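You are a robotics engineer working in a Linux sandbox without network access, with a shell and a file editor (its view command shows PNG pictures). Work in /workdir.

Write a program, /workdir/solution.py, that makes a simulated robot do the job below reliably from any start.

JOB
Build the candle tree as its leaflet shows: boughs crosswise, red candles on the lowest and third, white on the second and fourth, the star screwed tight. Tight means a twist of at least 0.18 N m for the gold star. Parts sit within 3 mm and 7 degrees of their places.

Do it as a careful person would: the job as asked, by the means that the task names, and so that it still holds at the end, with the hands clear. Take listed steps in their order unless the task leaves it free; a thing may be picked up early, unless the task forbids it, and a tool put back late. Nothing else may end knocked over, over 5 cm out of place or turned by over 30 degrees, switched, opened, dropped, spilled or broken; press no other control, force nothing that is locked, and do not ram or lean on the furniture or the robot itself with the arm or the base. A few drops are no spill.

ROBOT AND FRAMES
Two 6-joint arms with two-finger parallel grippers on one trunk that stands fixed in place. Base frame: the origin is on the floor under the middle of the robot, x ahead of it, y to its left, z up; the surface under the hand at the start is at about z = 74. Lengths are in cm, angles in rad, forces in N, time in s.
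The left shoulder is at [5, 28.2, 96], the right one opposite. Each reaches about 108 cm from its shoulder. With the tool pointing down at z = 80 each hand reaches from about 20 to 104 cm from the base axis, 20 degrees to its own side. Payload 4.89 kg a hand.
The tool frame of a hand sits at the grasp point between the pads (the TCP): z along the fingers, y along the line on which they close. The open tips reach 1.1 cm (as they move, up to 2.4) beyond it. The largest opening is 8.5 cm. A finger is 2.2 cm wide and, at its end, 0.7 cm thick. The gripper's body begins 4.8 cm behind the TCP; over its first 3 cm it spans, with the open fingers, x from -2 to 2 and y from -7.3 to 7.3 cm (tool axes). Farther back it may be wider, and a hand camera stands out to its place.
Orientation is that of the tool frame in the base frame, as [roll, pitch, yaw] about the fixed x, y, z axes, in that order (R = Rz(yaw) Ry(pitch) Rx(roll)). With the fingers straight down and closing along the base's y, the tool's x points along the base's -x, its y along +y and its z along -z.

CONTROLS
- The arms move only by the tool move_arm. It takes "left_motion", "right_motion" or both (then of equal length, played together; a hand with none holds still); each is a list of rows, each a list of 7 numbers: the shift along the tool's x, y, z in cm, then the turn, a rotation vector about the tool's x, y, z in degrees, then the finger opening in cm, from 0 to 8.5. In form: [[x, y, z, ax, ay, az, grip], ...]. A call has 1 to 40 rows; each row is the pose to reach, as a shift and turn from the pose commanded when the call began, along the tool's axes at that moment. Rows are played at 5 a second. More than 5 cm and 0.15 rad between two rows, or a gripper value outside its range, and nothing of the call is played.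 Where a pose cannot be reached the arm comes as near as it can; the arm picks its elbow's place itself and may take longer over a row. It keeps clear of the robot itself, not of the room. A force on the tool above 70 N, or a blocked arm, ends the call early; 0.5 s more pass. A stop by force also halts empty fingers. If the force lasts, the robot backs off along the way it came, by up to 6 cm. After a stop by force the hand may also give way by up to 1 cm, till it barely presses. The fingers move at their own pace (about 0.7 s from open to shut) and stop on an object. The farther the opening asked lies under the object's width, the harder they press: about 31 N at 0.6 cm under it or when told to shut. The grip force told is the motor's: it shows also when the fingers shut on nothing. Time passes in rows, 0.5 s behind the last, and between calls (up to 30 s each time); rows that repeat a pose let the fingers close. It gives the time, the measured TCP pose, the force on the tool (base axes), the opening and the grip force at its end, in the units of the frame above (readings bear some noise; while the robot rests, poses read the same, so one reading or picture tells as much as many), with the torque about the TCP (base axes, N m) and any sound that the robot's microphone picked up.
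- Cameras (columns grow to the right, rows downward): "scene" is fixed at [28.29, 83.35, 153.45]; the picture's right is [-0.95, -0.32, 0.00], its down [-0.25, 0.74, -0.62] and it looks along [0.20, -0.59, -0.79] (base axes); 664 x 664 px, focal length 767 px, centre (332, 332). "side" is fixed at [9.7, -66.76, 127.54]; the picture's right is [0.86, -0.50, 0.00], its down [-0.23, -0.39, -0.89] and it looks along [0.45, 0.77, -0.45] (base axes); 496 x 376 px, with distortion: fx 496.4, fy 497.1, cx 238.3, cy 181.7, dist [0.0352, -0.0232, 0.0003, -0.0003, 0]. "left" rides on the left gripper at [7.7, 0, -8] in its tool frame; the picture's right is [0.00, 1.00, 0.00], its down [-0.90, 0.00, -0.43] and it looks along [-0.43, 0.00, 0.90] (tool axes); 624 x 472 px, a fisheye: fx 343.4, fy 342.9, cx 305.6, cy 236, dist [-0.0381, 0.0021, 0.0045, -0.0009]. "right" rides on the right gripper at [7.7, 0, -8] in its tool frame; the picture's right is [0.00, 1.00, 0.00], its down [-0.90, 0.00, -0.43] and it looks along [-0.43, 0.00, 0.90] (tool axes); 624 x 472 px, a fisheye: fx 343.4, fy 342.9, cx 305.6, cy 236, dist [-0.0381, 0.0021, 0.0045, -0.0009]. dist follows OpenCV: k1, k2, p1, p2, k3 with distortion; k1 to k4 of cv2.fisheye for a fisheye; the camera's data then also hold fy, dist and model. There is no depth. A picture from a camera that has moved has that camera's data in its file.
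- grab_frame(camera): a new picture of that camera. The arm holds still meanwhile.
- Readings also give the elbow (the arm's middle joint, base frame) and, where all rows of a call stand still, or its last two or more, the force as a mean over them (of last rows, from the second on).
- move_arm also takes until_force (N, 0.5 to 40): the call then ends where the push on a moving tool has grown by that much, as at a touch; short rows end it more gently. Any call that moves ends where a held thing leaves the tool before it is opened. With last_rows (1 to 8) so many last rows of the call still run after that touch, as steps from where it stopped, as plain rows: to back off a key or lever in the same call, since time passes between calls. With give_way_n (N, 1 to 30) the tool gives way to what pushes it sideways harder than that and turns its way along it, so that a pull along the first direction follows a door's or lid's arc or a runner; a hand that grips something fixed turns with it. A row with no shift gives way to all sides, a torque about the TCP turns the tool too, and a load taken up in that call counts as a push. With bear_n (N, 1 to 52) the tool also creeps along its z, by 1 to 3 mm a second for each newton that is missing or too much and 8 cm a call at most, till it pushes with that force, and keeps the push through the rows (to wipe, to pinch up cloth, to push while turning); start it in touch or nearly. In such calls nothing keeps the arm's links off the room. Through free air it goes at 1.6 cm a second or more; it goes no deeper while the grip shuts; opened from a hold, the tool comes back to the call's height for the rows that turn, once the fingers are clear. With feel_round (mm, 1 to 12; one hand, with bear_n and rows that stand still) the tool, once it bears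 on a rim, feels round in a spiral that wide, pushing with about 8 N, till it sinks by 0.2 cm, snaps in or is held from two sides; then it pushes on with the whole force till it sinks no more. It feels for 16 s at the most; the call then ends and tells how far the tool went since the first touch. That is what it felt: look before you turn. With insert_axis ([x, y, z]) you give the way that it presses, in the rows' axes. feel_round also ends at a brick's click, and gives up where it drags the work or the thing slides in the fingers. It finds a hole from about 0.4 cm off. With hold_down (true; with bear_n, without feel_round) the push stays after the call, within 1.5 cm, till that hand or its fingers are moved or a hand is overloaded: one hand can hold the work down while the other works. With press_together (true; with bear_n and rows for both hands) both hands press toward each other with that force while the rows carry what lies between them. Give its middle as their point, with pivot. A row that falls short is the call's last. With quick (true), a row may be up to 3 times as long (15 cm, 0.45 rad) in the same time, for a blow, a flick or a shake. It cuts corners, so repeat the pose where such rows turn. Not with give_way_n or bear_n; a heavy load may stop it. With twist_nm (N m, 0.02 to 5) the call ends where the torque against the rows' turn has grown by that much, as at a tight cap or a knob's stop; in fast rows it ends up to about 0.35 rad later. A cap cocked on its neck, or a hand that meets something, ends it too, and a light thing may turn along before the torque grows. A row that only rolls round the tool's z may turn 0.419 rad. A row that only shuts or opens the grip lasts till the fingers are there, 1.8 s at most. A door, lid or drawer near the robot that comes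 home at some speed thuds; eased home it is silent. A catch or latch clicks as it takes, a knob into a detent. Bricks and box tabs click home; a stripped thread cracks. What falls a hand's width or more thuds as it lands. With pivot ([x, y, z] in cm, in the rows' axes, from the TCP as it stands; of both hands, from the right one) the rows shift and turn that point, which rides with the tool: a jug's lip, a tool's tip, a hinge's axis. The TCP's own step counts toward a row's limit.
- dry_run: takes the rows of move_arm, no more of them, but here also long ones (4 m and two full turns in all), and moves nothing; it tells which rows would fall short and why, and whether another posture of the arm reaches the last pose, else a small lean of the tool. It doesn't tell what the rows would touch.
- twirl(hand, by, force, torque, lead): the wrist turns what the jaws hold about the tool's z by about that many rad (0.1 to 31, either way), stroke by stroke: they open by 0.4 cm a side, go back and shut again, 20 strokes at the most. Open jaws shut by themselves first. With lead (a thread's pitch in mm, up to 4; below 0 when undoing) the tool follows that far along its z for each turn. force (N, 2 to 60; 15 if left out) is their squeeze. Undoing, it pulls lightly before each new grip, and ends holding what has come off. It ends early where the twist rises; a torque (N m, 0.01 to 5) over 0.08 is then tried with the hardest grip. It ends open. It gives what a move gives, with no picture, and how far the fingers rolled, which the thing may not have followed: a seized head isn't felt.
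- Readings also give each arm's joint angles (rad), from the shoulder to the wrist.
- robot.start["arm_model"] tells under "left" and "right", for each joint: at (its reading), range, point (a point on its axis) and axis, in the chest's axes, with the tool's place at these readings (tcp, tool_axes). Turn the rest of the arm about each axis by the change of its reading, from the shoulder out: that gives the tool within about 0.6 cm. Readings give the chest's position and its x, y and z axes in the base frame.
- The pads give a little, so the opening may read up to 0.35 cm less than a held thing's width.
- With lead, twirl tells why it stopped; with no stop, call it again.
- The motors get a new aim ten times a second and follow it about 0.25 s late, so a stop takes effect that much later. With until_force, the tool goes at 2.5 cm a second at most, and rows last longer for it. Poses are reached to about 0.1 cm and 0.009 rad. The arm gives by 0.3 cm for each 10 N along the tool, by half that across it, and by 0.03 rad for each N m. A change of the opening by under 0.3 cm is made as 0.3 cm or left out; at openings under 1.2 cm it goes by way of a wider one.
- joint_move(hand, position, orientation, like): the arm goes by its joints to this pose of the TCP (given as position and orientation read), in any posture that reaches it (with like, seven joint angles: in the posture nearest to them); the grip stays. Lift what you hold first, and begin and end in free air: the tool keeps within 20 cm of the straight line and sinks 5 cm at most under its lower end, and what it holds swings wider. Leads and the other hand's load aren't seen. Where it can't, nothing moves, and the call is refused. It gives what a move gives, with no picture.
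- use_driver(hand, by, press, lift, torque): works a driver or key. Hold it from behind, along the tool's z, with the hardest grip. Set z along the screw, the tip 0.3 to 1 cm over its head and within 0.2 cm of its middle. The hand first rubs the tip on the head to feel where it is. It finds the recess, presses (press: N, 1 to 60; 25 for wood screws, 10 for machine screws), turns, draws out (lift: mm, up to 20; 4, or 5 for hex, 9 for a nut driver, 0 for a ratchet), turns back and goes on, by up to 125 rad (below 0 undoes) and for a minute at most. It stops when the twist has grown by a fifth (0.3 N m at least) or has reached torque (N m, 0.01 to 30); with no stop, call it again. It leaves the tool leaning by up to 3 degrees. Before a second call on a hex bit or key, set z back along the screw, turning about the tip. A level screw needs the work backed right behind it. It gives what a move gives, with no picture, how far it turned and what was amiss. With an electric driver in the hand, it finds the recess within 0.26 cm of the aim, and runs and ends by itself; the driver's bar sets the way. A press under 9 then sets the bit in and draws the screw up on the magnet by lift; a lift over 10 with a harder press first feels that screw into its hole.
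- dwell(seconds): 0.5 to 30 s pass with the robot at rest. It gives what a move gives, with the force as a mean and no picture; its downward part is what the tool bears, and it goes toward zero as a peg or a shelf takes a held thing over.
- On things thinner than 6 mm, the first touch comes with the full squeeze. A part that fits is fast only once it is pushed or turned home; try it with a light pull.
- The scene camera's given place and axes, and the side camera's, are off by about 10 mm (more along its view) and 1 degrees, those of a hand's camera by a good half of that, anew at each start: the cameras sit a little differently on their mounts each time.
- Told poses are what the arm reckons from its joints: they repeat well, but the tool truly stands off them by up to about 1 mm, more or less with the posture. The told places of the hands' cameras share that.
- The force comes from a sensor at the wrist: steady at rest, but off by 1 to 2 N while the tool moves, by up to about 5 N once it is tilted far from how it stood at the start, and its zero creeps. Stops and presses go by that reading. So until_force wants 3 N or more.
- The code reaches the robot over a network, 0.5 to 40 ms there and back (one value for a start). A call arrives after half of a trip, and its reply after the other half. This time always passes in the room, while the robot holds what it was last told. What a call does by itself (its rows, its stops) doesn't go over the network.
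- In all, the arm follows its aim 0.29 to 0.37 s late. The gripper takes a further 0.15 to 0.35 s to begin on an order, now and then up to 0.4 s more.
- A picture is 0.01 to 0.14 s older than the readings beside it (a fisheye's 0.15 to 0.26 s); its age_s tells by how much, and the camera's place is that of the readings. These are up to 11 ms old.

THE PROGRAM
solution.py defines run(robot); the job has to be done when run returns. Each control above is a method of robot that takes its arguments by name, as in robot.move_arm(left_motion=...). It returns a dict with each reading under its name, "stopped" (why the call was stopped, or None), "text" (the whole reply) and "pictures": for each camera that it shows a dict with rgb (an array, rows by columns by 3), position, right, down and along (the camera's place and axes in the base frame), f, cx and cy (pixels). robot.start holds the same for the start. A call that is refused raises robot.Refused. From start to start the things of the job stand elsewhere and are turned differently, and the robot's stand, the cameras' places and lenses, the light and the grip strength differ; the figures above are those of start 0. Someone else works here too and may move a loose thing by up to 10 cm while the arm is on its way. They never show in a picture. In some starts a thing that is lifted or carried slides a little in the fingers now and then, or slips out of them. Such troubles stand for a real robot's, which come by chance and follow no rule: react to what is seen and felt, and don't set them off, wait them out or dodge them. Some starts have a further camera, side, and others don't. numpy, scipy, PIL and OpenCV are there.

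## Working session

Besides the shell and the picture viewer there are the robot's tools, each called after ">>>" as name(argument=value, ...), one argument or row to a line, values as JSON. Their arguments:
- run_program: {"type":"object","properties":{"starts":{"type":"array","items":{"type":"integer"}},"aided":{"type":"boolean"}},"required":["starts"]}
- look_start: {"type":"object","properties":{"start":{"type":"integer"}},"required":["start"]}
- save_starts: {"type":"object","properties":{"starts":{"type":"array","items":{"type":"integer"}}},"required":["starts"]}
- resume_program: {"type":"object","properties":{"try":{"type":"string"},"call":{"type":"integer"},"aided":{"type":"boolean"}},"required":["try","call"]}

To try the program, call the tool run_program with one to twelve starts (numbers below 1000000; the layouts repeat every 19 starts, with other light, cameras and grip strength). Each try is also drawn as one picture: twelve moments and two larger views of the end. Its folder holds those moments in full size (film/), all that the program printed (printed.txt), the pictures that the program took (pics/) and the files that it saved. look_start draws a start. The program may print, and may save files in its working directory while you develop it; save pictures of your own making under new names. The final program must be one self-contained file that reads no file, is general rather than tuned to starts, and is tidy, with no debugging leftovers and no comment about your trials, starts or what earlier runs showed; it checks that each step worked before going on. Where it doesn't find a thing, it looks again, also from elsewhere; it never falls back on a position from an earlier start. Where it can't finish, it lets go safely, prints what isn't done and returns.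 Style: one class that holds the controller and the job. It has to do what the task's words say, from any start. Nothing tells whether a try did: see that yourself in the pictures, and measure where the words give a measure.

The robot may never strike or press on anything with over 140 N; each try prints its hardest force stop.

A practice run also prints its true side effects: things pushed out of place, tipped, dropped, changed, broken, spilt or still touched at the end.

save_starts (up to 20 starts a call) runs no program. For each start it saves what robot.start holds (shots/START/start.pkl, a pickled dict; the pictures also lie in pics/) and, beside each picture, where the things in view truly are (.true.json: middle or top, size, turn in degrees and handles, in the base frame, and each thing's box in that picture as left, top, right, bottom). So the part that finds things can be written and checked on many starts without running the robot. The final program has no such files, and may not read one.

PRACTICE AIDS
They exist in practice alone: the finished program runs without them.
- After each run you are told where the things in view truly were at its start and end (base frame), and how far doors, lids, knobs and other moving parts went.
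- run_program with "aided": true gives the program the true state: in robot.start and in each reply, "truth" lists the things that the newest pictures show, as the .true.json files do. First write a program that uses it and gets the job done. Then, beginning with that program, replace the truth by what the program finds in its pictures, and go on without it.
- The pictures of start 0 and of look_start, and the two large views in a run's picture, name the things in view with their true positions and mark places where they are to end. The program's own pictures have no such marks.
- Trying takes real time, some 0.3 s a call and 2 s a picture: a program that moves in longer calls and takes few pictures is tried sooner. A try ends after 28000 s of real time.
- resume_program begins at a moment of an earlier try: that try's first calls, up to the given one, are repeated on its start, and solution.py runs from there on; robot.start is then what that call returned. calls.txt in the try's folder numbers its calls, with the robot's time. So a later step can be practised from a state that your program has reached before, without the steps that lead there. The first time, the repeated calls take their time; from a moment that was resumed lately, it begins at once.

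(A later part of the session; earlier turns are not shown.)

```bash
cd /workdir; sed -n 280,728p src/6_job.py
```

```text
        for offset in (4, -4):
            wanted = [part for part in self.loose if part.name == name]
            if self.stand.pose is None or 0 < len(wanted) == sum(part.name == name for part in self.missing()):
                self.take_stock([view for hand in HANDS if not self.held[hand] for view in self.sweep(hand, offset)])

    def distrust(self, part):
        """Counts a loose part as lost. A spot that disappoints twice is left out of later searches."""
        self.doubt += cv2.dilate(top_map([part]), disc(1)) > 0
        lose(part)

    def locate(self, part, views):
        """Measures a loose part from close by."""
        others = self.things(part)
        result = measure_loose(part, part.pose, views, others)
        DBG("locate", part.name, round(result.score, 2), round(result.marks, 2))
        if not (believable(part, result, expected=True) and still_there(part, result.pose, views[-1], others)):
            self.distrust(part)
            raise RuntimeError(f"the {part.name} is not where it was")
        part.pose = shift(z=max(0.0, -0.1 - apply(result.pose, part.skin)[:, 2].min())) @ result.pose

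    def follow_tree(self, pose):
        change = pose @ inv(self.stand.pose)
        for part in self.tree:
            part.pose = change @ part.pose

    def locate_tree(self, views):
        result = fit(joined(self.tree), self.stand.pose, views, (0.3, 0.3, 0.005, 0.01, 0.01, 0.01))
        DBG("tree", self, result)
        if not believable(self.stand, result, expected=True):
            self.post_measured = False
            self.take_stock(self.look_round(self.stand.pose))
            raise RuntimeError("the stand is not where it was")
        self.follow_tree(upright(result.pose))

    def measure_post(self):
        """Finds how the square post is turned, from right above: by its outline, or by the boughs on it."""
        maps, whole = self.maps(), joined(self.tree)
        options = [(hazard(self.arms[hand], tool, 4, maps) + abs(yaw) / 200 + self.handicap(hand), hand, tool)
                   for hand in HANDS if not self.held[hand] for yaw in range(-150, 151, 30)
                   for tool in [shift(*self.stand.pose[:2, 3], STUD_TOP + 11) @ pointing(yaw) @ shift(*-CAMERA)]]
        _, hand, tool = min(options, key=lambda option: option[0])
        self.park(OTHER[hand])
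        self.travel(hand, shift(z=5) @ tool)
        before = self.stand.pose
        self.locate_tree([self.look(hand)])
        found, views = self.stand.pose, []
        for offset in circle(1.2, 0, count=3):
            self.go(hand, shift(*offset) @ found @ inv(before) @ tool)
            views.append(self.look(hand))
        self.locate_tree(views[-1:])
        if apart(found, self.stand.pose) > 0.5:
            raise RuntimeError("the stand has been moved")
        spread = (0.3, 0.3, 0.1, 0.3, 0.3, 40)
        best = max((fit(whole, self.stand.pose @ turn(z=yaw), views, spread) for yaw in range(-75, 91, 15)),
                   key=lambda result: result.score)
        self.follow_tree(upright(fit(whole, best.pose, views, spread).pose))
        self.post_measured = True
        DBG("post", self)

    def check_held(self, hand, view, swivel=3):
        """Notes how the held part sits in the fingers now."""
        held = self.held[hand]
        result = measure_held(held, view, swivel, self.things())
        DBG("held", self, hand, as_vector(inv(view.tool @ held.inner) @ result.pose), result)
        if result.score > 0.4:
            held.inner = inv(view.tool) @ result.pose

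    def tipped(self, hand):
        """Whether the held bough is off the level. If it misses the post, it swivels with too little force to feel."""
        result = measure_held(self.held[hand], self.look(hand), 3, self.things())
        DBG("level", self.held[hand].part.name, round(lean(result.pose), 1), round(result.score, 2))
        return result.score < 0.55 or lean(result.pose) > 7

    # ---- picking up

    def pick_options(self, part, purpose, maps):
        """All ways to take a loose part, cheapest first."""
        options = [Record(cost=cost + grasp.cost - 0.01 * SIDE[hand] * pose[1, 3], hand=hand, part=part, grasp=grasp,
                          pose=pose)
                   for hand in HANDS for grasp in grasps(part, purpose)
                   for cost, pose in grasp_options(self.arms[hand], part.pose, grasp, maps, twins(part))[:3]]
        return sorted(options, key=lambda option: option.cost)

    def handicap(self, hand):
        """An extra cost that varies the choices after setbacks, so that one plan does not fail again and again."""
        return 2 * self.balks[hand] + self.chance.uniform(0, self.failures // 2)

    def first_reachable(self, plans):
        """The cheapest plan that is in reach."""
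        for plan in sorted(plans, key=lambda plan: plan.cost + self.handicap(plan.hand)):
            arm = self.arms[plan.hand]
            if len(arm.barred) < 30 and plan.cost + sum(posture(arm, tool).strain for tool in plan.tools) < np.inf:
                self.park(OTHER[plan.hand])
                if self.reachable(plan.hand, *plan.tools):
                    return plan
                tool = plan.tools[-1 if self.reachable(plan.hand, plan.tools[0]) else 0]
                arm.barred.append(apply(tool, (0, 0, -arm.hand)))
                DBG("unreachable", plan.hand, tool[:3, 3])
        return None

    def take_hold(self, plan):
        """Goes to a part, measures it twice on the way down and closes the fingers on it."""
        hand, part, grasp = plan.hand, plan.part, plan.grasp
        part.pose = plan.pose
        self.travel(hand, self.lookout(hand, part.pose @ grasp.tool, 10), opening=grasp.opening)
        views = [self.look(hand)]
        self.locate(part, views)
        self.go(hand, shift(z=10) @ part.pose @ grasp.tool)
        self.descend(hand, shift(z=4) @ part.pose @ grasp.tool)
        views.append(self.look(hand))
        self.locate(part, views)
        self.descend(hand, shift(z=3) @ part.pose @ grasp.tool, part.pose @ grasp.tool)
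        self.close(hand, part, grasp)

    def pick(self, plan):
        """Takes hold of a part and lifts it, first drawing it out if it lies under a bough."""
        self.take_hold(plan)
        tool, roof = self.aim[plan.hand], cv2.dilate(top_map(self.tree[1:]), disc(0.5))
        points = apply(tool @ self.held[plan.hand].inner, plan.part.skin)
        outward, drawn = unit((tool - self.stand.pose)[:3, 3] * (1, 1, 0)), np.array([0, 0, 0.3])
        while (roof[cells(points + drawn)] > points[:, 2].max()).any() and norm(drawn) < 20:
            drawn += 0.5 * outward
        self.move(plan.hand, *(shift(*drawn) @ shift(z=z) @ tool for z in (0, 3)), step=0.5, until_force=15)

    def descend(self, hand, *goals):
        """Goes down with a light touch. If something is in the way, backs off and looks at the place again."""
        start = self.aim[hand]
        if not self.move(hand, *goals, step=0.5, until_force=5) and norm((self.aim[hand] - goals[-1])[:3, 3]) > 0.3:
            self.go(hand, at_height(self.aim[hand], start[2, 3] + 3), step=1)
            self.take_stock(self.look_round(goals[-1]))
            raise RuntimeError(f"something is in the way of the {hand} hand")

    def close(self, hand, part, grasp):
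        self.set_fingers(hand, 0)
        if abs(self.width(hand) - grasp.width + 0.1) > 0.4:
            self.set_fingers(hand, grasp.opening)
            lose(part)
            raise RuntimeError(f"the fingers missed the {part.name}")
        slip = (inv(self.pose(hand)) @ part.pose @ grasp.tool)[:3, 3]
        self.held[hand] = Record(part=part, width=grasp.width, inner=shift(slip[0], 0, slip[2]) @ inv(grasp.tool),
                                 origin=part.pose, tries=3 if part.kind in ("candle", "star") else 1)
        DBG("closed", self, hand, part)
        part.pose = None

    def release(self, hand, room=1.2):
        held, self.held[hand] = self.held[hand], None
        held.part.pose = self.pose(hand) @ held.inner
        self.set_fingers(hand, held.width + room)

    def rise(self, hand, height=4):
        self.go(hand, shift(z=height) @ self.aim[hand], step=1)

    def seat_options(self, hand, part, seat, tool, width, maps):
        """The turns of a part in its seat at which the hand, holding it so, has room, cheapest first."""
        changes = [change for change in twins(part) if lean(change) < 1]
        options, grasp = [], Record(tool=tool, opening=width + 1.2)
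        for cost, pose in grasp_options(self.arms[hand], seat, grasp, maps, changes):
            change = inv(seat) @ pose
            if part.kind == "candle":
                sight = np.linspace(apply(pose @ tool, CAMERA), apply(seat, (0, 0, 2)), 30)
                cost += 0.5 * abs((change @ tool)[1, 1]) + 3 * (gap(maps, sight, 0) < 1.25)
            options.append((cost, change))
        return sorted(options, key=lambda option: option[0])

    def mount_plans(self, part, seat, maps):
        """The ways to take a loose part that also let the hand put it into the seat."""
        plans, at_seat = [], {}
        for plan in self.pick_options(part, "mount", maps):
            key = (plan.hand, plan.grasp.tool.tobytes())
            if key not in at_seat:
                at_seat[key] = self.seat_options(plan.hand, part, seat, plan.grasp.tool, plan.grasp.width, maps)
            for cost, change in at_seat[key][:2]:
                tools = [pose @ plan.grasp.tool for pose in (plan.pose, seat @ change)]
                plans.append(Record(**{**vars(plan), "cost": plan.cost + cost}, goal=seat @ change, tools=tools))
        return plans

    def fetch(self, name, seat):
        """Gets a part of this name into a hand, ready for the seat, or else moves a part to make that possible."""
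        parts = [part for part in self.loose if part.name == name and part.pose is not None]
        if not parts:
            raise RuntimeError(f"no {name} was found")
        plans = [plan for part in parts for plan in self.mount_plans(part, seat, self.maps(part))]
        for plan in plans:
            plan.cost -= 0.3 * max(0, 22 - apart(plan.pose, self.stand.pose))  # what lies near the tree goes first
        plan = self.first_reachable(plans)
        DBG("plan", name, len(plans), plan and (plan.hand, round(plan.cost, 2), [as_vector(t @ inv(pointing())) for t in plan.tools]))
        if plan:
            if not (plan.cost > AWKWARD and self.set_aside(plan.part, seat) or self.make_way(plan)):
                self.pick(plan)
        elif not any(lying(part) and self.pass_over(part) or self.unblock(part, seat) for part in parts):
            self.trim = min(self.trim + 0.5, 1.5)
            raise RuntimeError(f"there is no room to handle the {name}")

    def unblock(self, part, seat=None):
        """Moves a part that is hard to get at, or the neighbour that is most in its way. False if nothing helps."""
        def ways(others):
            maps = self.maps(part, *others)
            direct = [] if seat is None else self.mount_plans(part, seat, maps)
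            return len(direct + self.pick_options(part, "shift", maps))

        if self.tip_over(part) or self.set_aside(part, seat):
            return True
        near = [other for other in self.things(part, *self.tree)
                if min(apart(other.pose, place) for place in (part.pose, self.stand.pose)) < 18]
        near.sort(key=lambda other: (-ways([other]), apart(other.pose, part.pose)))
        return (ways(near) > ways([]) and any(self.set_aside(other) for other in near[:3])
                or part.kind == "bough" and self.drag_clear(part))

    def drag_clear(self, bough):
        """Draws a hemmed-in bough toward the open with the fingertips on its top. False if that gains no room."""
        maps, points = self.maps(bough), apply(bough.pose, bough.skin[::20])
        room = np.minimum(self.bare_table(maps), 4)
        offset = max(circle(4, 0, count=16), key=lambda way: room[cells([points + way / 2, points + way])].mean())
        top, plans = upright(bough.pose, middle(bough)[2] + BOUGH_HEIGHT / 2), []
        for hand, yaw, tilt in itertools.product(HANDS, (-90, 90), (0, -22, 22)):
            tool = top @ shift(z=0.6 + abs(tilt) / 50) @ pointing(yaw, tilt) @ shift(z=-2.4)
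            tools = [tool, shift(*offset) @ tool]
            cost = abs(tilt) / 20 + sum(hazard(self.arms[hand], pose, 1.5, maps) for pose in tools)
            plans.append(Record(cost=cost, hand=hand, tools=tools))
        plan = room[cells(points + offset)].mean() > room[cells(points)].mean() + 0.4 and self.first_reachable(plans)
        if not plan:
            return False
        DBG("drag", bough.name, offset, plan.hand, plan.cost)
        self.reach_for(bough, plan, 1.5)
        if not self.move(plan.hand, shift(z=-1.2) @ plan.tools[0], step=0.1, until_force=3):
            self.move(plan.hand, shift(*offset) @ self.aim[plan.hand], step=0.3, bear_n=6)
        self.rise(plan.hand)
        return True

    def tip_over(self, part):
        """Nudges over a bough that stands on its edge. False if there is no need or no room for that."""
        if part.kind != "bough" or abs(part.pose[2, 2]) > 0.7:
            return False
        maps, plans = self.maps(part), []
        for hand, yaw, along, side in itertools.product(HANDS, (0, 180), (0, -4, 4), (-1, 1)):
            tools = [upright(part.pose @ shift(along, 0, 0.6 + side * z), 4.6) @ pointing(yaw) for z in (2.8, -0.6)]
            cost = abs(along) / 10 + sum(hazard(self.arms[hand], tool, 0, maps) for tool in tools)
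            plans.append(Record(cost=cost, hand=hand, tools=tools))
        plan = self.first_reachable(plans)
        if not plan:
            return False
        DBG("tip", part.name, plan.hand, plan.cost)
        self.reach_for(part, plan, 0)
        self.move(plan.hand, plan.tools[1], step=0.3, until_force=6)
        self.rise(plan.hand)
        return True

    def reach_for(self, part, plan, opening):
        """Brings the fingertips to where they begin to push a part, which will then have to be found anew."""
        self.travel(plan.hand, shift(z=6) @ plan.tools[0], opening=opening)
        self.locate(part, [self.look(plan.hand)])
        self.descend(plan.hand, plan.tools[0])
        lose(part)

    def meeting(self, plan, grasp):
        """The pose of a part at which it can best change hands, and which of its twins the taker grasps."""
        part, taker, maps, options = plan.part, OTHER[plan.hand], self.maps(plan.part), []
        slope, changes = 45, [change for change in twins(part) if abs((change @ grasp.tool)[0, 1]) > 0.99]
        if part.kind == "bough":
            slope, changes = 90, [shift()]
        for x, y, z, change in itertools.product((46, 52, 58), range(-24, 33, 8), (14, 22, 32), changes):
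            pose = shift(x, y, z) @ turn(z=90 * SIDE[taker]) @ turn(y=slope)
            points = apply(pose, part.skin[::5])
            if points[:, 2].min() > 4 and gap(maps, points, 1) >= 3:
                tools = {plan.hand: pose @ plan.grasp.tool, taker: pose @ change @ grasp.tool}
                cost = sum(hazard(self.arms[hand], shift(z=-5) @ tool @ shift(z=-back), 5, maps)
                           for hand, tool in tools.items() for back in (0, 10))
                options.append((cost + z / 100 + 5 / (1 + apart(pose, self.stand.pose)), pose, change))
        return min(options, key=lambda option: option[0])[1:]

    def pass_over(self, part):
        """Picks up a part as it lies and gives it to the other hand, which takes it from its top."""
        plans = self.pick_options(part, "pass", self.maps(part))
        for plan in plans:
            plan.tools = [plan.pose @ plan.grasp.tool]
        plan = self.first_reachable(plans)
        if not plan:
            return False
        giver, taker = plan.hand, OTHER[plan.hand]
        grasp = grasps(placed(part, shift()), "pass")[0]
        pose, change = self.meeting(plan, grasp)
        self.pick(plan)
        self.travel(giver, pose @ plan.grasp.tool)
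        self.check_held(giver, self.look(giver))
        pose = self.pose(giver) @ self.held[giver].inner @ change
        self.travel(taker, pose @ grasp.tool @ shift(-3, 0, -10), opening=grasp.opening + 1)
        views = []
        for back in (3.5, 0):
            views.append(self.look(taker))
            self.check_grip(giver)
            result = fit(part, pose, views, (0.2, 0.2, 0.15, 1, 2, 1))
            DBG("pass", as_vector(inv(pose) @ result.pose), result.score)
            pose = result.pose if result.score > 0.35 else pose
            self.go(taker, pose @ grasp.tool @ shift(z=-back), step=0.5, until_force=6)
        self.close(taker, placed(part, pose), grasp)
        self.held[taker].part = part
        self.release(giver)
        part.pose = None
        self.go(giver, self.aim[giver] @ shift(z=-10), step=1.5)
        self.park(giver)
        return True

    def effort(self, part, maps):
        """The cost of the easiest grasp of a part."""
        return min((cost for grasp in grasps(part, "pass" if lying(part) else "mount") for hand in HANDS
                    for cost, _ in grasp_options(self.arms[hand], part.pose, grasp, maps, twins(part))),
                   default=np.inf)

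    def bare_table(self, maps):
        """Plan map of the distance to the nearest thing, edge of the table or place that has not been seen."""
        bare = cv2.morphologyEx(np.uint8((self.relief >= 0) & (self.relief < 1.2)), cv2.MORPH_CLOSE, disc(0.75))
        return CELL * ndimage.distance_transform_edt(cv2.erode(bare, disc(0.5), borderValue=0) * (maps[..., 0] < 0))

    def resting_places(self, part, pose, maps):
        """Copies of a part on bare spots clear of the tree, the near and roomy ones first."""
        room, centre = self.bare_table(maps), middle(placed(part, pose))
        centred = shift(*-centre[:2], -apply(pose, part.skin)[:, 2].min()) @ pose
        spots = [spot for spot in grid(3.0).reshape(-1, 3) if room[cells(spot)] > 3.5 and spot[0] < 78]
        for spot in sorted(spots, key=lambda spot: abs(norm(spot - centre) - 12) - 4 * min(room[cells(spot)], 7)):
            for yaw in (0, 45, -45, 90, -90):
                goal = placed(part, shift(*spot) @ turn(z=yaw) @ centred)
                points = apply(goal.pose, part.skin)[:, :2]
                if room[cells(points)].min() > 2.2 and norm(points - self.stand.pose[:2, 3], axis=1).min() > 19:
                    yield goal

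    def carry_plans(self, options, goal, maps, limit):
        """Those ways to take a part that also let the hand put it down at the goal, at a cost under the limit."""
        plans = []
        for option in options:
            tool = option.pose @ option.grasp.tool
            tools = [tool, goal @ inv(option.part.pose) @ tool]
            if hazard(self.arms[option.hand], tools[1], option.grasp.opening, maps) < limit:
                plans.append(Record(**vars(option), tools=tools))
        return plans

    def set_aside(self, part, seat=None):
        """Moves a part to where it is easy to take, and to bring to the seat if one is given. False if it can't."""
        maps = self.maps(part)
        options = self.pick_options(part, "shift", maps)[:8]
        for goal in itertools.islice(self.resting_places(part, settled(part), maps), 150 if options else 0):
            plans = self.carry_plans(options, goal.pose, maps, 0.6)
            handy = plans and self.effort(goal, maps) < 2
            if handy and seat is not None and not lying(part):
                handy = any(way.cost < AWKWARD - 1 for way in self.mount_plans(goal, seat, maps))
            plan = handy and self.first_reachable(plans)
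            if plan:
                DBG("aside", part.name, middle(goal), round(plan.cost, 2))
                self.pick(plan)
                self.set_down(plan.hand, plan.tools[1])
                self.cleared.append(part)
                return True
        return False

    def set_down(self, hand, tool):
        """Takes what the hand holds to a place on the table, lowers it till it touches and lets go."""
        held = self.held[hand]
        held.part.host = None
        self.travel(hand, shift(z=4) @ tool)
        drop = apply(self.aim[hand] @ held.inner, held.part.skin)[:, 2].min()
        if self.move(hand, shift(z=0.6 - drop) @ self.aim[hand], step=0.4, until_force=5):
            self.move(hand, shift(z=-0.8) @ self.aim[hand], step=0.1, until_force=3)
        self.release(hand)
        self.rise(hand)

    def make_way(self, plan):
        """Sets aside a loose part that the tree would cover or hem in after this plan. False if there is none."""
        tree = self.tree + [placed(plan.part, plan.goal)]
        later, roof = obstacle_maps(self.clutter, tree), cv2.dilate(top_map(tree[1:]), disc(0.75))
        near = [part for part in self.things(plan.part, *self.tree, *self.cleared)
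                if apart(part.pose, self.stand.pose) < 28]
        return any(self.unblock(part) for part in near
                   if roof[cells(apply(part.pose, part.skin))].max() > 0
                   or self.effort(part, later) > (5 if part.kind == "candle" else 2))

    def site_cost(self, pose, racked, margin):
        """How awkward the two lowest levels are to build on a stand at this pose; infinite if there is no room."""
        maps, costs = obstacle_maps(self.clutter, racked + [placed(self.stand, pose)]), []
        for level, model in enumerate(self.boughs[:2]):
            bough = placed(model, pose @ bough_seat(level))
            tips = apply(bough.pose, bough.skin[abs(bough.skin[:, 0]) > 7])
            if gap(maps, tips, 0) < margin or any(norm((tips - middle(candle))[:, :2], axis=1).min() < 1.5 + margin
                                                  for candle in racked):
                return np.inf
            parts = [bough] + [placed(self.candles[0], bough.pose @ seat) for seat in cup_seats(bough)]
            costs += [self.effort(part, maps) for part in parts]
        bare = obstacle_maps(self.clutter, racked)
        trapped = any(not self.pick_options(part, "shift", maps) and self.pick_options(part, "shift", bare)
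                      for part in self.things(self.stand, *racked) if apart(part.pose, pose) < 25)
        DBG("costs", np.array(costs), trapped)
        return np.inf if trapped or max(costs) > 3 - margin else sum(costs)

    def settle_stand(self):
        """Chooses the way that the lowest bough will point. If neither has room, slides the stand and gives False."""
        racked, here = self.racked(), self.stand.pose
        costs = [self.site_cost(here @ turn(z=yaw), racked, 0.5) for yaw in (0, 90)]
        DBG("site", costs)
        if min(costs) < np.inf:
            self.stand.pose = here @ turn(z=90 * np.argmin(costs))
            return True
        maps, fixed = self.maps(self.stand), obstacle_maps(self.clutter, racked)
        room, options = self.bare_table(fixed), self.pick_options(self.stand, "shift", maps)
        for offset in np.vstack([circle(distance, 0, count=16) for distance in (2.5, 4.5, 7, 10, 14)]):
            goal = shift(*offset) @ here
            clear = room[cells(here[:3, 3] + np.outer(np.linspace(0, 1, 9), offset))]
            if (clear[-1] < 7 or clear.min() < min(clear[0] - CELL, 7)
                    or all(self.site_cost(goal @ turn(z=yaw), racked, 1.25) == np.inf for yaw in (0, 90))):
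                continue
            track = top_map([placed(self.stand, shift(*offset * share) @ here) for share in (0.25, 0.5, 0.75, 1)])
            track = cv2.dilate(track, disc(0.5))
            hit = [part for part in self.things(self.stand) if track[cells(apply(part.pose, part.skin))].max() > 0]
            if any(self.set_aside(part) for part in hit):
                return False
            plan = not hit and self.first_reachable(self.carry_plans(options, goal, maps, 3))
            if plan:
                DBG("aside", "stand", goal[:3, 3], plan.cost)
                self.post_measured = False
                self.take_hold(plan)
                tools = [shift(*offset * share) @ shift(z=z) @ self.aim[plan.hand]
                         for share, z in ((0, 0.6), (1, 0.6), (1, 0))]
                self.move(plan.hand, *tools, step=0.3, until_force=30)
                self.release(plan.hand, 2)
                self.stand.pose = upright(self.stand.pose)
                return False
        raise RuntimeError("the stand has no room for the boughs")

    # ---- building

    def take_aim(self, hand, above):
        """Measures the tree and the held part from either side of a pose at which the part would hide the stand."""
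        aside, swivel = (6, 3) if self.held[hand].part.kind == "bough" else (2.5, 1)
        maps, sights, views = self.maps(), [above @ shift(y=side * aside) for side in (-1, 1)], []
        for sight in [sight for sight in sights if self.roomy(hand, sight, maps, 1.25)] or [above]:
            self.travel(hand, sight)
            views.append(self.look(hand))
            self.check_held(hand, views[-1], swivel)
        self.locate_tree(views)

    def thread(self, hand):
        """Guides the held bough or bead down the post till it rests."""
        held, part = self.held[hand], self.held[hand].part
        floor, offset = part.seat[2, 3], np.zeros(2)

        def tool(height):
            return shift(*offset) @ at_height(self.stand.pose @ part.seat, height) @ inv(held.inner)

        self.take_aim(hand, tool(STUD_TOP + 2.5))
        self.go(hand, tool(STUD_TOP + 2.5), tool(STUD_TOP + 0.8), step=1.5)
        free, snags, spins = self.force(hand), 0, iter((-4, 8, -12, 16, -8))
        depths = (0.55, BOUGH_HEIGHT, 2.5, 8, 14)
```

```bash
cd /workdir; cat src/5_plan.py; cat src/3_parts.py
```

```text
# ---------------------------------------------------------------- reach, clearance and grasps

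MARGINS = (0.0, 0.25, 0.5, 0.75, 1.25, 2.0, 3.0)
LINK_RADIUS = 7.0
BODY = np.vstack([box_points((6.2, -1.7, -11.5), (9.9, 1.7, -8.2), 0.6),
                  box_points((2, -1.5, -12), (7, 1.5, -9.5), 0.8), box_points((-5.6, -2.2, -12), (-2, 2.2, -8.4), 0.6),
                  circle(2.8, -8.3), *(circle(4.0, z) for z in np.arange(-19, -8, 1.0))])
HAND_EXTREMES = np.array([CAMERA + (1, 0, -2), (0, 5, -6), (0, -5, -6), (0, 0, 0), (-4, 0, -10), (0, 0, -15)])
PARKED = {hand: shift(37, 6 + 57 * SIDE[hand], 38) @ pointing() for hand in HANDS}


def arm_geometry(model, chest):
    """The lengths and offsets of an arm, from the robot's own model of it.

    `neighbour` is to hold the other, parked arm; `barred` collects places of the wrist that proved out of reach."""
    points, side = np.array(model["point"]), np.array(model["axis"][1])
    lateral = (points - points[0]) @ side
    flat = points - np.outer(lateral, side)
    return Record(base=apply(chest, points[0]), neighbour=np.full((1, 3), 1e3), barred=[],
                  upper_offset=lateral[1], forearm_offset=lateral[3], wrist_offset=lateral[5],
                  upper=norm(flat[3] - flat[1]), fore=norm(flat[4] - flat[3]),
                  link=abs((points[6] - points[5]) @ model["axis"][5]),
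                  hand=(model["tcp"] - points[5]) @ model["tool_axes"][2])


def posture(arm, tool):
    """How an arm stands, elbow up, for a pose of its tool, and how awkward that is (infinite if impossible)."""
    axis = tool[:3, 2]
    wrist = tool[:3, 3] - arm.hand * axis
    radius = max(norm((wrist - arm.base)[:2]), 15.0)
    heading = bearing(wrist - arm.base) - np.degrees(np.arcsin(arm.wrist_offset / radius))
    ahead, side, up = turn(z=heading)[:3, :3].T
    link = unit(np.cross(axis, side))
    knuckle = wrist - arm.link * link
    out, rise = (knuckle - arm.base) @ ahead, (knuckle - arm.base) @ up
    stretch = np.hypot(out, rise)
    roll = np.degrees(np.arctan2(np.cross(link, tool[:3, 0]) @ axis, -link @ tool[:3, 0]))
    slope = np.arctan2(rise, out) + np.arccos(np.clip(
        (stretch ** 2 + arm.upper ** 2 - arm.fore ** 2) / (2 * stretch * arm.upper), -1, 1))
    elbow = arm.base + arm.forearm_offset * side + arm.upper * (np.cos(slope) * ahead + np.sin(slope) * up)
    joints = [wrist + 5 * axis, wrist, knuckle, knuckle + (arm.forearm_offset - arm.wrist_offset) * side, elbow]
    links = np.linspace(joints[:-1], joints[1:], 5).reshape(-1, 3)
    berth = min(cdist(links, arm.neighbour).min() - 13, cdist(apply(tool, HAND_EXTREMES), arm.neighbour).min() - 11)
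    spare = min((stretch - 18) / 10, (arm.upper + arm.fore - 1.5 - stretch) / 6, (169 - abs(roll)) / 10,
                (0.9 - abs(axis @ side)) / 0.1, berth / 3, *(norm(wrist - place) - 1.5 for place in arm.barred))
    return Record(twist=heading + roll, strain=np.inf if spare < 0 or out < 10 else max(0.0, 1 - spare),
                  links=links, elbow=elbow, side=side)


def upper_arm(arm, tool):
    """Points along an arm's upper link and in the joint housings at its ends."""
    stance = posture(arm, tool)
    offset = arm.upper_offset * stance.side
    ends = np.array([arm.base, stance.elbow - arm.forearm_offset * stance.side]) + offset
    return np.vstack([np.linspace(*ends, 12), ends + np.outer((2, 6), unit(offset))])


def raised(arm, tool, height):
    """The tool's pose raised to a height, or as far as the arm reaches."""
    poses = (at_height(tool, z) for z in np.arange(height, tool[2, 3], -2))
    return next((pose for pose in poses if posture(arm, pose).strain < np.inf), tool)


def between(arm, start, goal, step, step_angle):
    """Poses on the way from one to another. The tool rolls the way round that the wrist allows."""
    ends = []
    for pose in (start, goal):
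        swing = unit(np.cross((0, 0, -1), pose[:3, 2])) * (180 - lean(pose))
        twist, near = bearing(-(turn(*-swing) @ pose)[:, 0]), posture(arm, pose).twist
        ends.append(np.r_[pose[:3, 3], swing, near + wrap(twist - near)])
    change = ends[1] - ends[0]
    count = int(max(norm(change[:3]) / step, (norm(change[3:6]) + abs(change[6])) / step_angle)) + 1
    return [motion(state[:6]) @ pointing(state[6]) for state in np.linspace(*ends, count + 1)[1:]]


def trace(arm, stops, step, step_angle):
    """Poses on the way from the first stop through all the others."""
    return [pose for start, goal in zip(stops, stops[1:]) for pose in between(arm, start, goal, step, step_angle)]


@functools.lru_cache(maxsize=None)
def hand_points(width):
    """Points on the fingers, and on the rest of the hand."""
    boxes = finger_boxes(width)
    return (np.vstack([box_points(*box, 0.4) for box in boxes[:4]]),
            np.vstack([box_points(*box, 0.7) for box in boxes[4:]] + [BODY]))


def obstacle_maps(clutter, parts):
    """Plan maps of the height of all things, widened by each of the margins and by an arm's thickness."""
    heights = np.maximum(clutter, top_map(parts))
    maps = [cv2.dilate(heights, disc(margin)) for margin in MARGINS]
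    return np.stack(maps + [cv2.dilate(maps[-1], disc(LINK_RADIUS - MARGINS[-1]))], -1)


def gap(maps, points, headroom):
    """The widest margin that the points keep from all things; below zero if they touch one."""
    clear = (points[:, 2:] - maps[cells(points)][:, :-1]).min(0) > 0.05 + headroom * np.array(MARGINS)
    return MARGINS[clear.sum() - 1] if clear[0] else -1.0


def hazard(arm, tool, width, maps):
    """Cost of a pose of the tool: zero in the open, infinite if it is out of reach or touches something."""
    stance = posture(arm, tool)
    if stance.strain == np.inf:
        return np.inf
    fingers, rest = (apply(tool, points) for points in hand_points(round(width, 1)))
    if (fingers[:, 2].min() < 0.08 or rest[:, 2].min() < 1
            or (stance.links[:, 2] - LINK_RADIUS < np.maximum(maps[cells(stance.links)][:, -1], 0)).any()):
        return np.inf
    finger_gap, rest_gap = gap(maps, fingers, 0), gap(maps, rest, 0.6)
    if finger_gap < 0 or rest_gap < 0.5:
        return np.inf
    return stance.strain + 0.6 / (0.25 + min(finger_gap, 1.25)) - 0.4 + 1.5 / rest_gap - 0.5


def twins(part):
    """Changes of pose that leave a part looking the same."""
    spins = [turn(z=yaw) for yaw in range(0, 360, {"bead": 15, "candle": 15, "stand": 90}.get(part.kind, 180))]
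    return spins + [shift(z=BEAD_HEIGHT) @ turn(x=180) @ spin for spin in spins if part.kind == "bead"]


def bough_holds(bough, purpose):
    """Costs and poses of a tool that takes a bough by its sides, as deep as the table allows."""
    def tool(back, tilt, roll=0, yaw=0):
        height = 2.33 * np.cos(np.radians(tilt)) + 1.1 * np.sin(np.radians(abs(tilt))) + abs(roll) / 50
        return shift(-back, 0, 0.6) @ turn(x=roll) @ shift(z=height - 0.35) @ pointing(yaw, -tilt)

    if purpose == "pass":
        return [(0, tool(0.5 if lying(bough) else 4, -45, yaw=180))]
    holds, rolls = [(0.1, 2.6, 30), (0.4, 1.5, 36), (1.0, 4.4, 21), (1.3, 0, 0), (2.5, 6.2, 10)], (0,)
    if purpose == "shift":
        holds = [(abs(back) / 5 + abs(tilt) / 100, back, tilt)
                 for back in (0, -3.5, 3.5, -7, 7) for tilt in (0, -25, 25)]
        rolls = (0, -10, 10)
    return [(cost + abs(roll) / 10, tool(back, tilt, roll))
            for cost, back, tilt in holds for roll in rolls if abs(back) < bough.length / 2]


def grasps(part, purpose):
    """Ways to hold a part, to "mount" it, to "pass" it to the other hand or only to "shift" it on the table.

    Boughs and beads are held aslant, so that the hand can follow them down beside the post."""
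    def from_the_side(z, slope, depth):
        return [(abs(tilt) / 50, shift(z=z) @ turn(y=slope + tilt) @ turn(z=flip) @ shift(z=-depth - abs(tilt) / 90))
                for flip in (0, 180) for tilt in tilts]

    tilts = (0, -25, 25) if purpose == "shift" else (0,)
    if part.kind == "bough":
        side_up = OVERTURNED if purpose != "mount" and lying(part) else shift()
        width, ways = 3.0, [(cost, side_up @ tool) for cost, tool in bough_holds(part, purpose)]
    elif part.kind == "bead":
        width, ways = 3.0, [(tilt / 200, shift(z=1.35) @ pointing(0, -tilt) @ shift(z=-depth))
                            for tilt, depth in ((0, 1.5), (20, 1.7), (38, 1.88))]
        ways += from_the_side(1.25, 90, 1.4) * (purpose == "shift")
    elif part.kind == "stand":
        width, ways = 1.2, [(z / 10, shift(z=z) @ pointing(0, -40) @ shift(z=-1.2)) for z in (6, 9, 12)]
    elif purpose != "mount" and lying(part):
        width, *hold = (2.7, 0.5, 83.3, 1.4) if part.kind == "star" else (1.3, 1.1, 90, 1.95)
        ways = from_the_side(*hold)
    elif part.kind == "candle":
        width, ways = 1.3, [(abs(tilt) / 20, shift(z=4.1) @ pointing(0, tilt) @ shift(z=-1.3)) for tilt in (0, -22, 22)]
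    else:
        width, ways = 1.0, [(0, shift(z=5.5) @ pointing(90))]
    return [Record(cost=cost + extra, tool=tool, width=width, opening=width + room)
            for cost, tool in ways for room, extra in ((1.6, 0), (0.8, 0.5))]


def grasp_options(arm, pose, grasp, maps, changes):
    """A part's twin poses at which this grasp is possible, cheapest first, as (cost, pose)."""
    options = []
    for change in changes:
        tool = pose @ change @ grasp.tool
        if lean(tool) > 118 and abs(tool[2, 1]) < 0.3:
            cost = hazard(arm, tool, grasp.opening, maps)
            if cost < np.inf:
                cost += min(max(posture(arm, at_height(tool, z)).strain for z in (tool[2, 3] + 4, STUD_TOP + 8)), 3)
                options.append((cost + abs(bearing(-tool[:, 0])) / 600 + 3 * abs(tool[2, 1]), pose @ change))
    return sorted(options, key=lambda option: option[0])
# ---------------------------------------------------------------- the parts
# A part is a set of convex pieces, with its origin in the middle of its foot and z up its axis.
# Marks are closed lines on level faces, and creases are such lines that show only from close by.
# Rests are the attitudes in which it can lie on a table.

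BASE_TOP, POST_TOP, STUD_TOP = 3.2, 21.6, 23.1
BOUGH_HEIGHT, BEAD_HEIGHT = 1.2, 2.5
CUP_INSET, CUP_FLOOR, RACK_FLOOR = 1.6, 0.3, 0.6
OVERTURNED = shift(z=BOUGH_HEIGHT) @ turn(x=180)  # a bough, cups down
LEAFLET = ((26, "red"), (22, "white"), (18, "red"), (14, "white"), (10, None))  # bough length, candles


def bough_seat(level):
    """On the stand; each bough lies across the one below."""
    return shift(z=BASE_TOP + level * (BOUGH_HEIGHT + BEAD_HEIGHT)) @ turn(z=90 * level)


def cup_seats(bough):
    return [shift(end * (bough.length / 2 - CUP_INSET), 0, CUP_FLOOR) for end in (-1, 1)]


def piece(colour, *rings):
    points = np.vstack(rings)
    hull = ConvexHull(points)
    return Record(colour=colour, points=points[hull.vertices], planes=np.unique(hull.equations.round(4), axis=0),
                  centre=points.mean(0), radius=norm(points - points.mean(0), axis=1).max())


def lathe(colour, *profile, count=24):
    return piece(colour, *(circle(radius, z, count=count) for radius, z in profile))


def make_part(kind, name, pieces, marks=(), rests=(shift(),)):
    skin = []
    for item in pieces:
        low, high = item.points.min(0), item.points.max(0)
        axes = [np.linspace(a, b, int((b - a) / 0.2) + 2) for a, b in zip(low, high)]
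        points = np.stack(np.meshgrid(*axes), -1).reshape(-1, 3)
        depth = functools.reduce(np.maximum, (points @ plane[:3] + plane[3] for plane in item.planes))
        skin += [item.points, points[(depth < 0.01) & (depth > -0.2)]]
    return Record(kind=kind, name=name, colour=pieces[0].colour, pieces=pieces, marks=list(marks), rests=rests,
                  creases=[], skin=np.vstack(skin), pose=None, last_seen=None, host=None, seat=None)


def make_stand():
    post = [rectangle(*halves, z) for half, z in ((0.62, BASE_TOP), (0.62, 21.1), (0.4, POST_TOP))
            for halves in ((half, 0.8 * half), (0.8 * half, half))]
    base = lathe("red", (6.47, 0), (6.47, 2.2), (5.3, BASE_TOP), count=48)
    stud = lathe("any", (0.27, POST_TOP), (0.27, STUD_TOP), count=12)
    return make_part("stand", "stand", [base, piece("wood", *post), stud])


def make_bough(length, cups):
    marks = [rectangle(0.7, 0.7, z) for z in (0.05, BOUGH_HEIGHT - 0.05)]
    marks += [circle(1.2, BOUGH_HEIGHT, end * (length / 2 - CUP_INSET)) for end in (-1, 1) if cups]
    bar = piece("green", rectangle(length / 2, 1.5, 0), rectangle(length / 2, 1.5, BOUGH_HEIGHT))
    rests = (shift(), OVERTURNED, shift(0, 0.6, 1.5) @ turn(x=90))
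    bough = make_part("bough", f"{length} cm bough", [bar], marks, rests)
    bough.length, bough.creases = length, [rectangle(length / 2, 1.5, z) for z in (0, BOUGH_HEIGHT)]
    return bough


def make_bead():
    body = lathe("wood", (1.25, 0), (1.5, 0.28), (1.5, 2.22), (1.25, BEAD_HEIGHT))
    return make_part("bead", "bead", [body], [circle(0.83, 2.43), circle(0.83, 0.07)],
                     (shift(), shift(-1.25, 0, 1.5) @ turn(y=90)))


def make_candle(colour):
    body = lathe(colour, (0.65, 0), (0.65, 4.65), (0.22, 5.3), count=16)
    return make_part("candle", colour + " candle", [body], rests=(shift(), shift(-2.6, 0, 0.65) @ turn(y=90)))


def make_star():
    """The plate lies in the y-z plane."""
    pieces = [lathe("gold", (1.35, 0), (1.35, 1.4), (0.5, 1.9)), lathe("gold", (0.44, 1.9), (0.44, 3.4), count=12)]
    for point in range(5):
        angles = np.radians(72 * point + np.array([0, 36, 180, -36]))
        radii = np.array([2.8, 1.2, 0.5, 1.2])
        kite = np.c_[radii * np.sin(angles), 4.53 + radii * np.cos(angles)]
        pieces.append(piece("gold", *(np.c_[np.full(4, x), kite] for x in (-0.5, 0.5))))
    rests = (shift(-3.5, 0, 1.35) @ turn(y=96.7), shift())
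    return make_part("star", "star", pieces, [circle(0.33, 0), circle(1.35, 1.4)], rests)


def placed(part, pose):
    """A copy of the part at another pose."""
    return Record(**{**vars(part), "pose": pose})


def joined(parts):
    """The stand and what sits on it as one part."""
    if len(parts) == 1:
        return placed(parts[0], parts[0].pose)
    seats = [(part, inv(parts[0].pose) @ part.pose) for part in parts]
    pieces = [piece(item.colour, apply(seat, item.points)) for part, seat in seats for item in part.pieces]
    skin = np.vstack([apply(seat, part.skin) for part, seat in seats])
    return Record(**{**vars(parts[0]), "kind": "tree", "colour": "red and green", "pieces": pieces, "skin": skin})


def lying(part):
    """Whether a part that has to be held from its top lies on its side or upside down."""
    return part.kind != "bead" and lean(part.pose) > 45


def settled(part):
    """The pose into which a part would sink on a bare table, but for its height."""
    excess = min((lean(part.pose) - lean(rest) for rest in part.rests), key=abs)
    return part.pose @ turn(*excess * unit(np.cross((0, 0, 1), part.pose[2, :3])))


def lose(part):
    """Notes that a part has to be looked for, near where it was."""
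    part.pose, part.last_seen = None, part.pose


def middle(part):
    return apply(part.pose, (0, 0, part.skin[:, 2].max() / 2))
```

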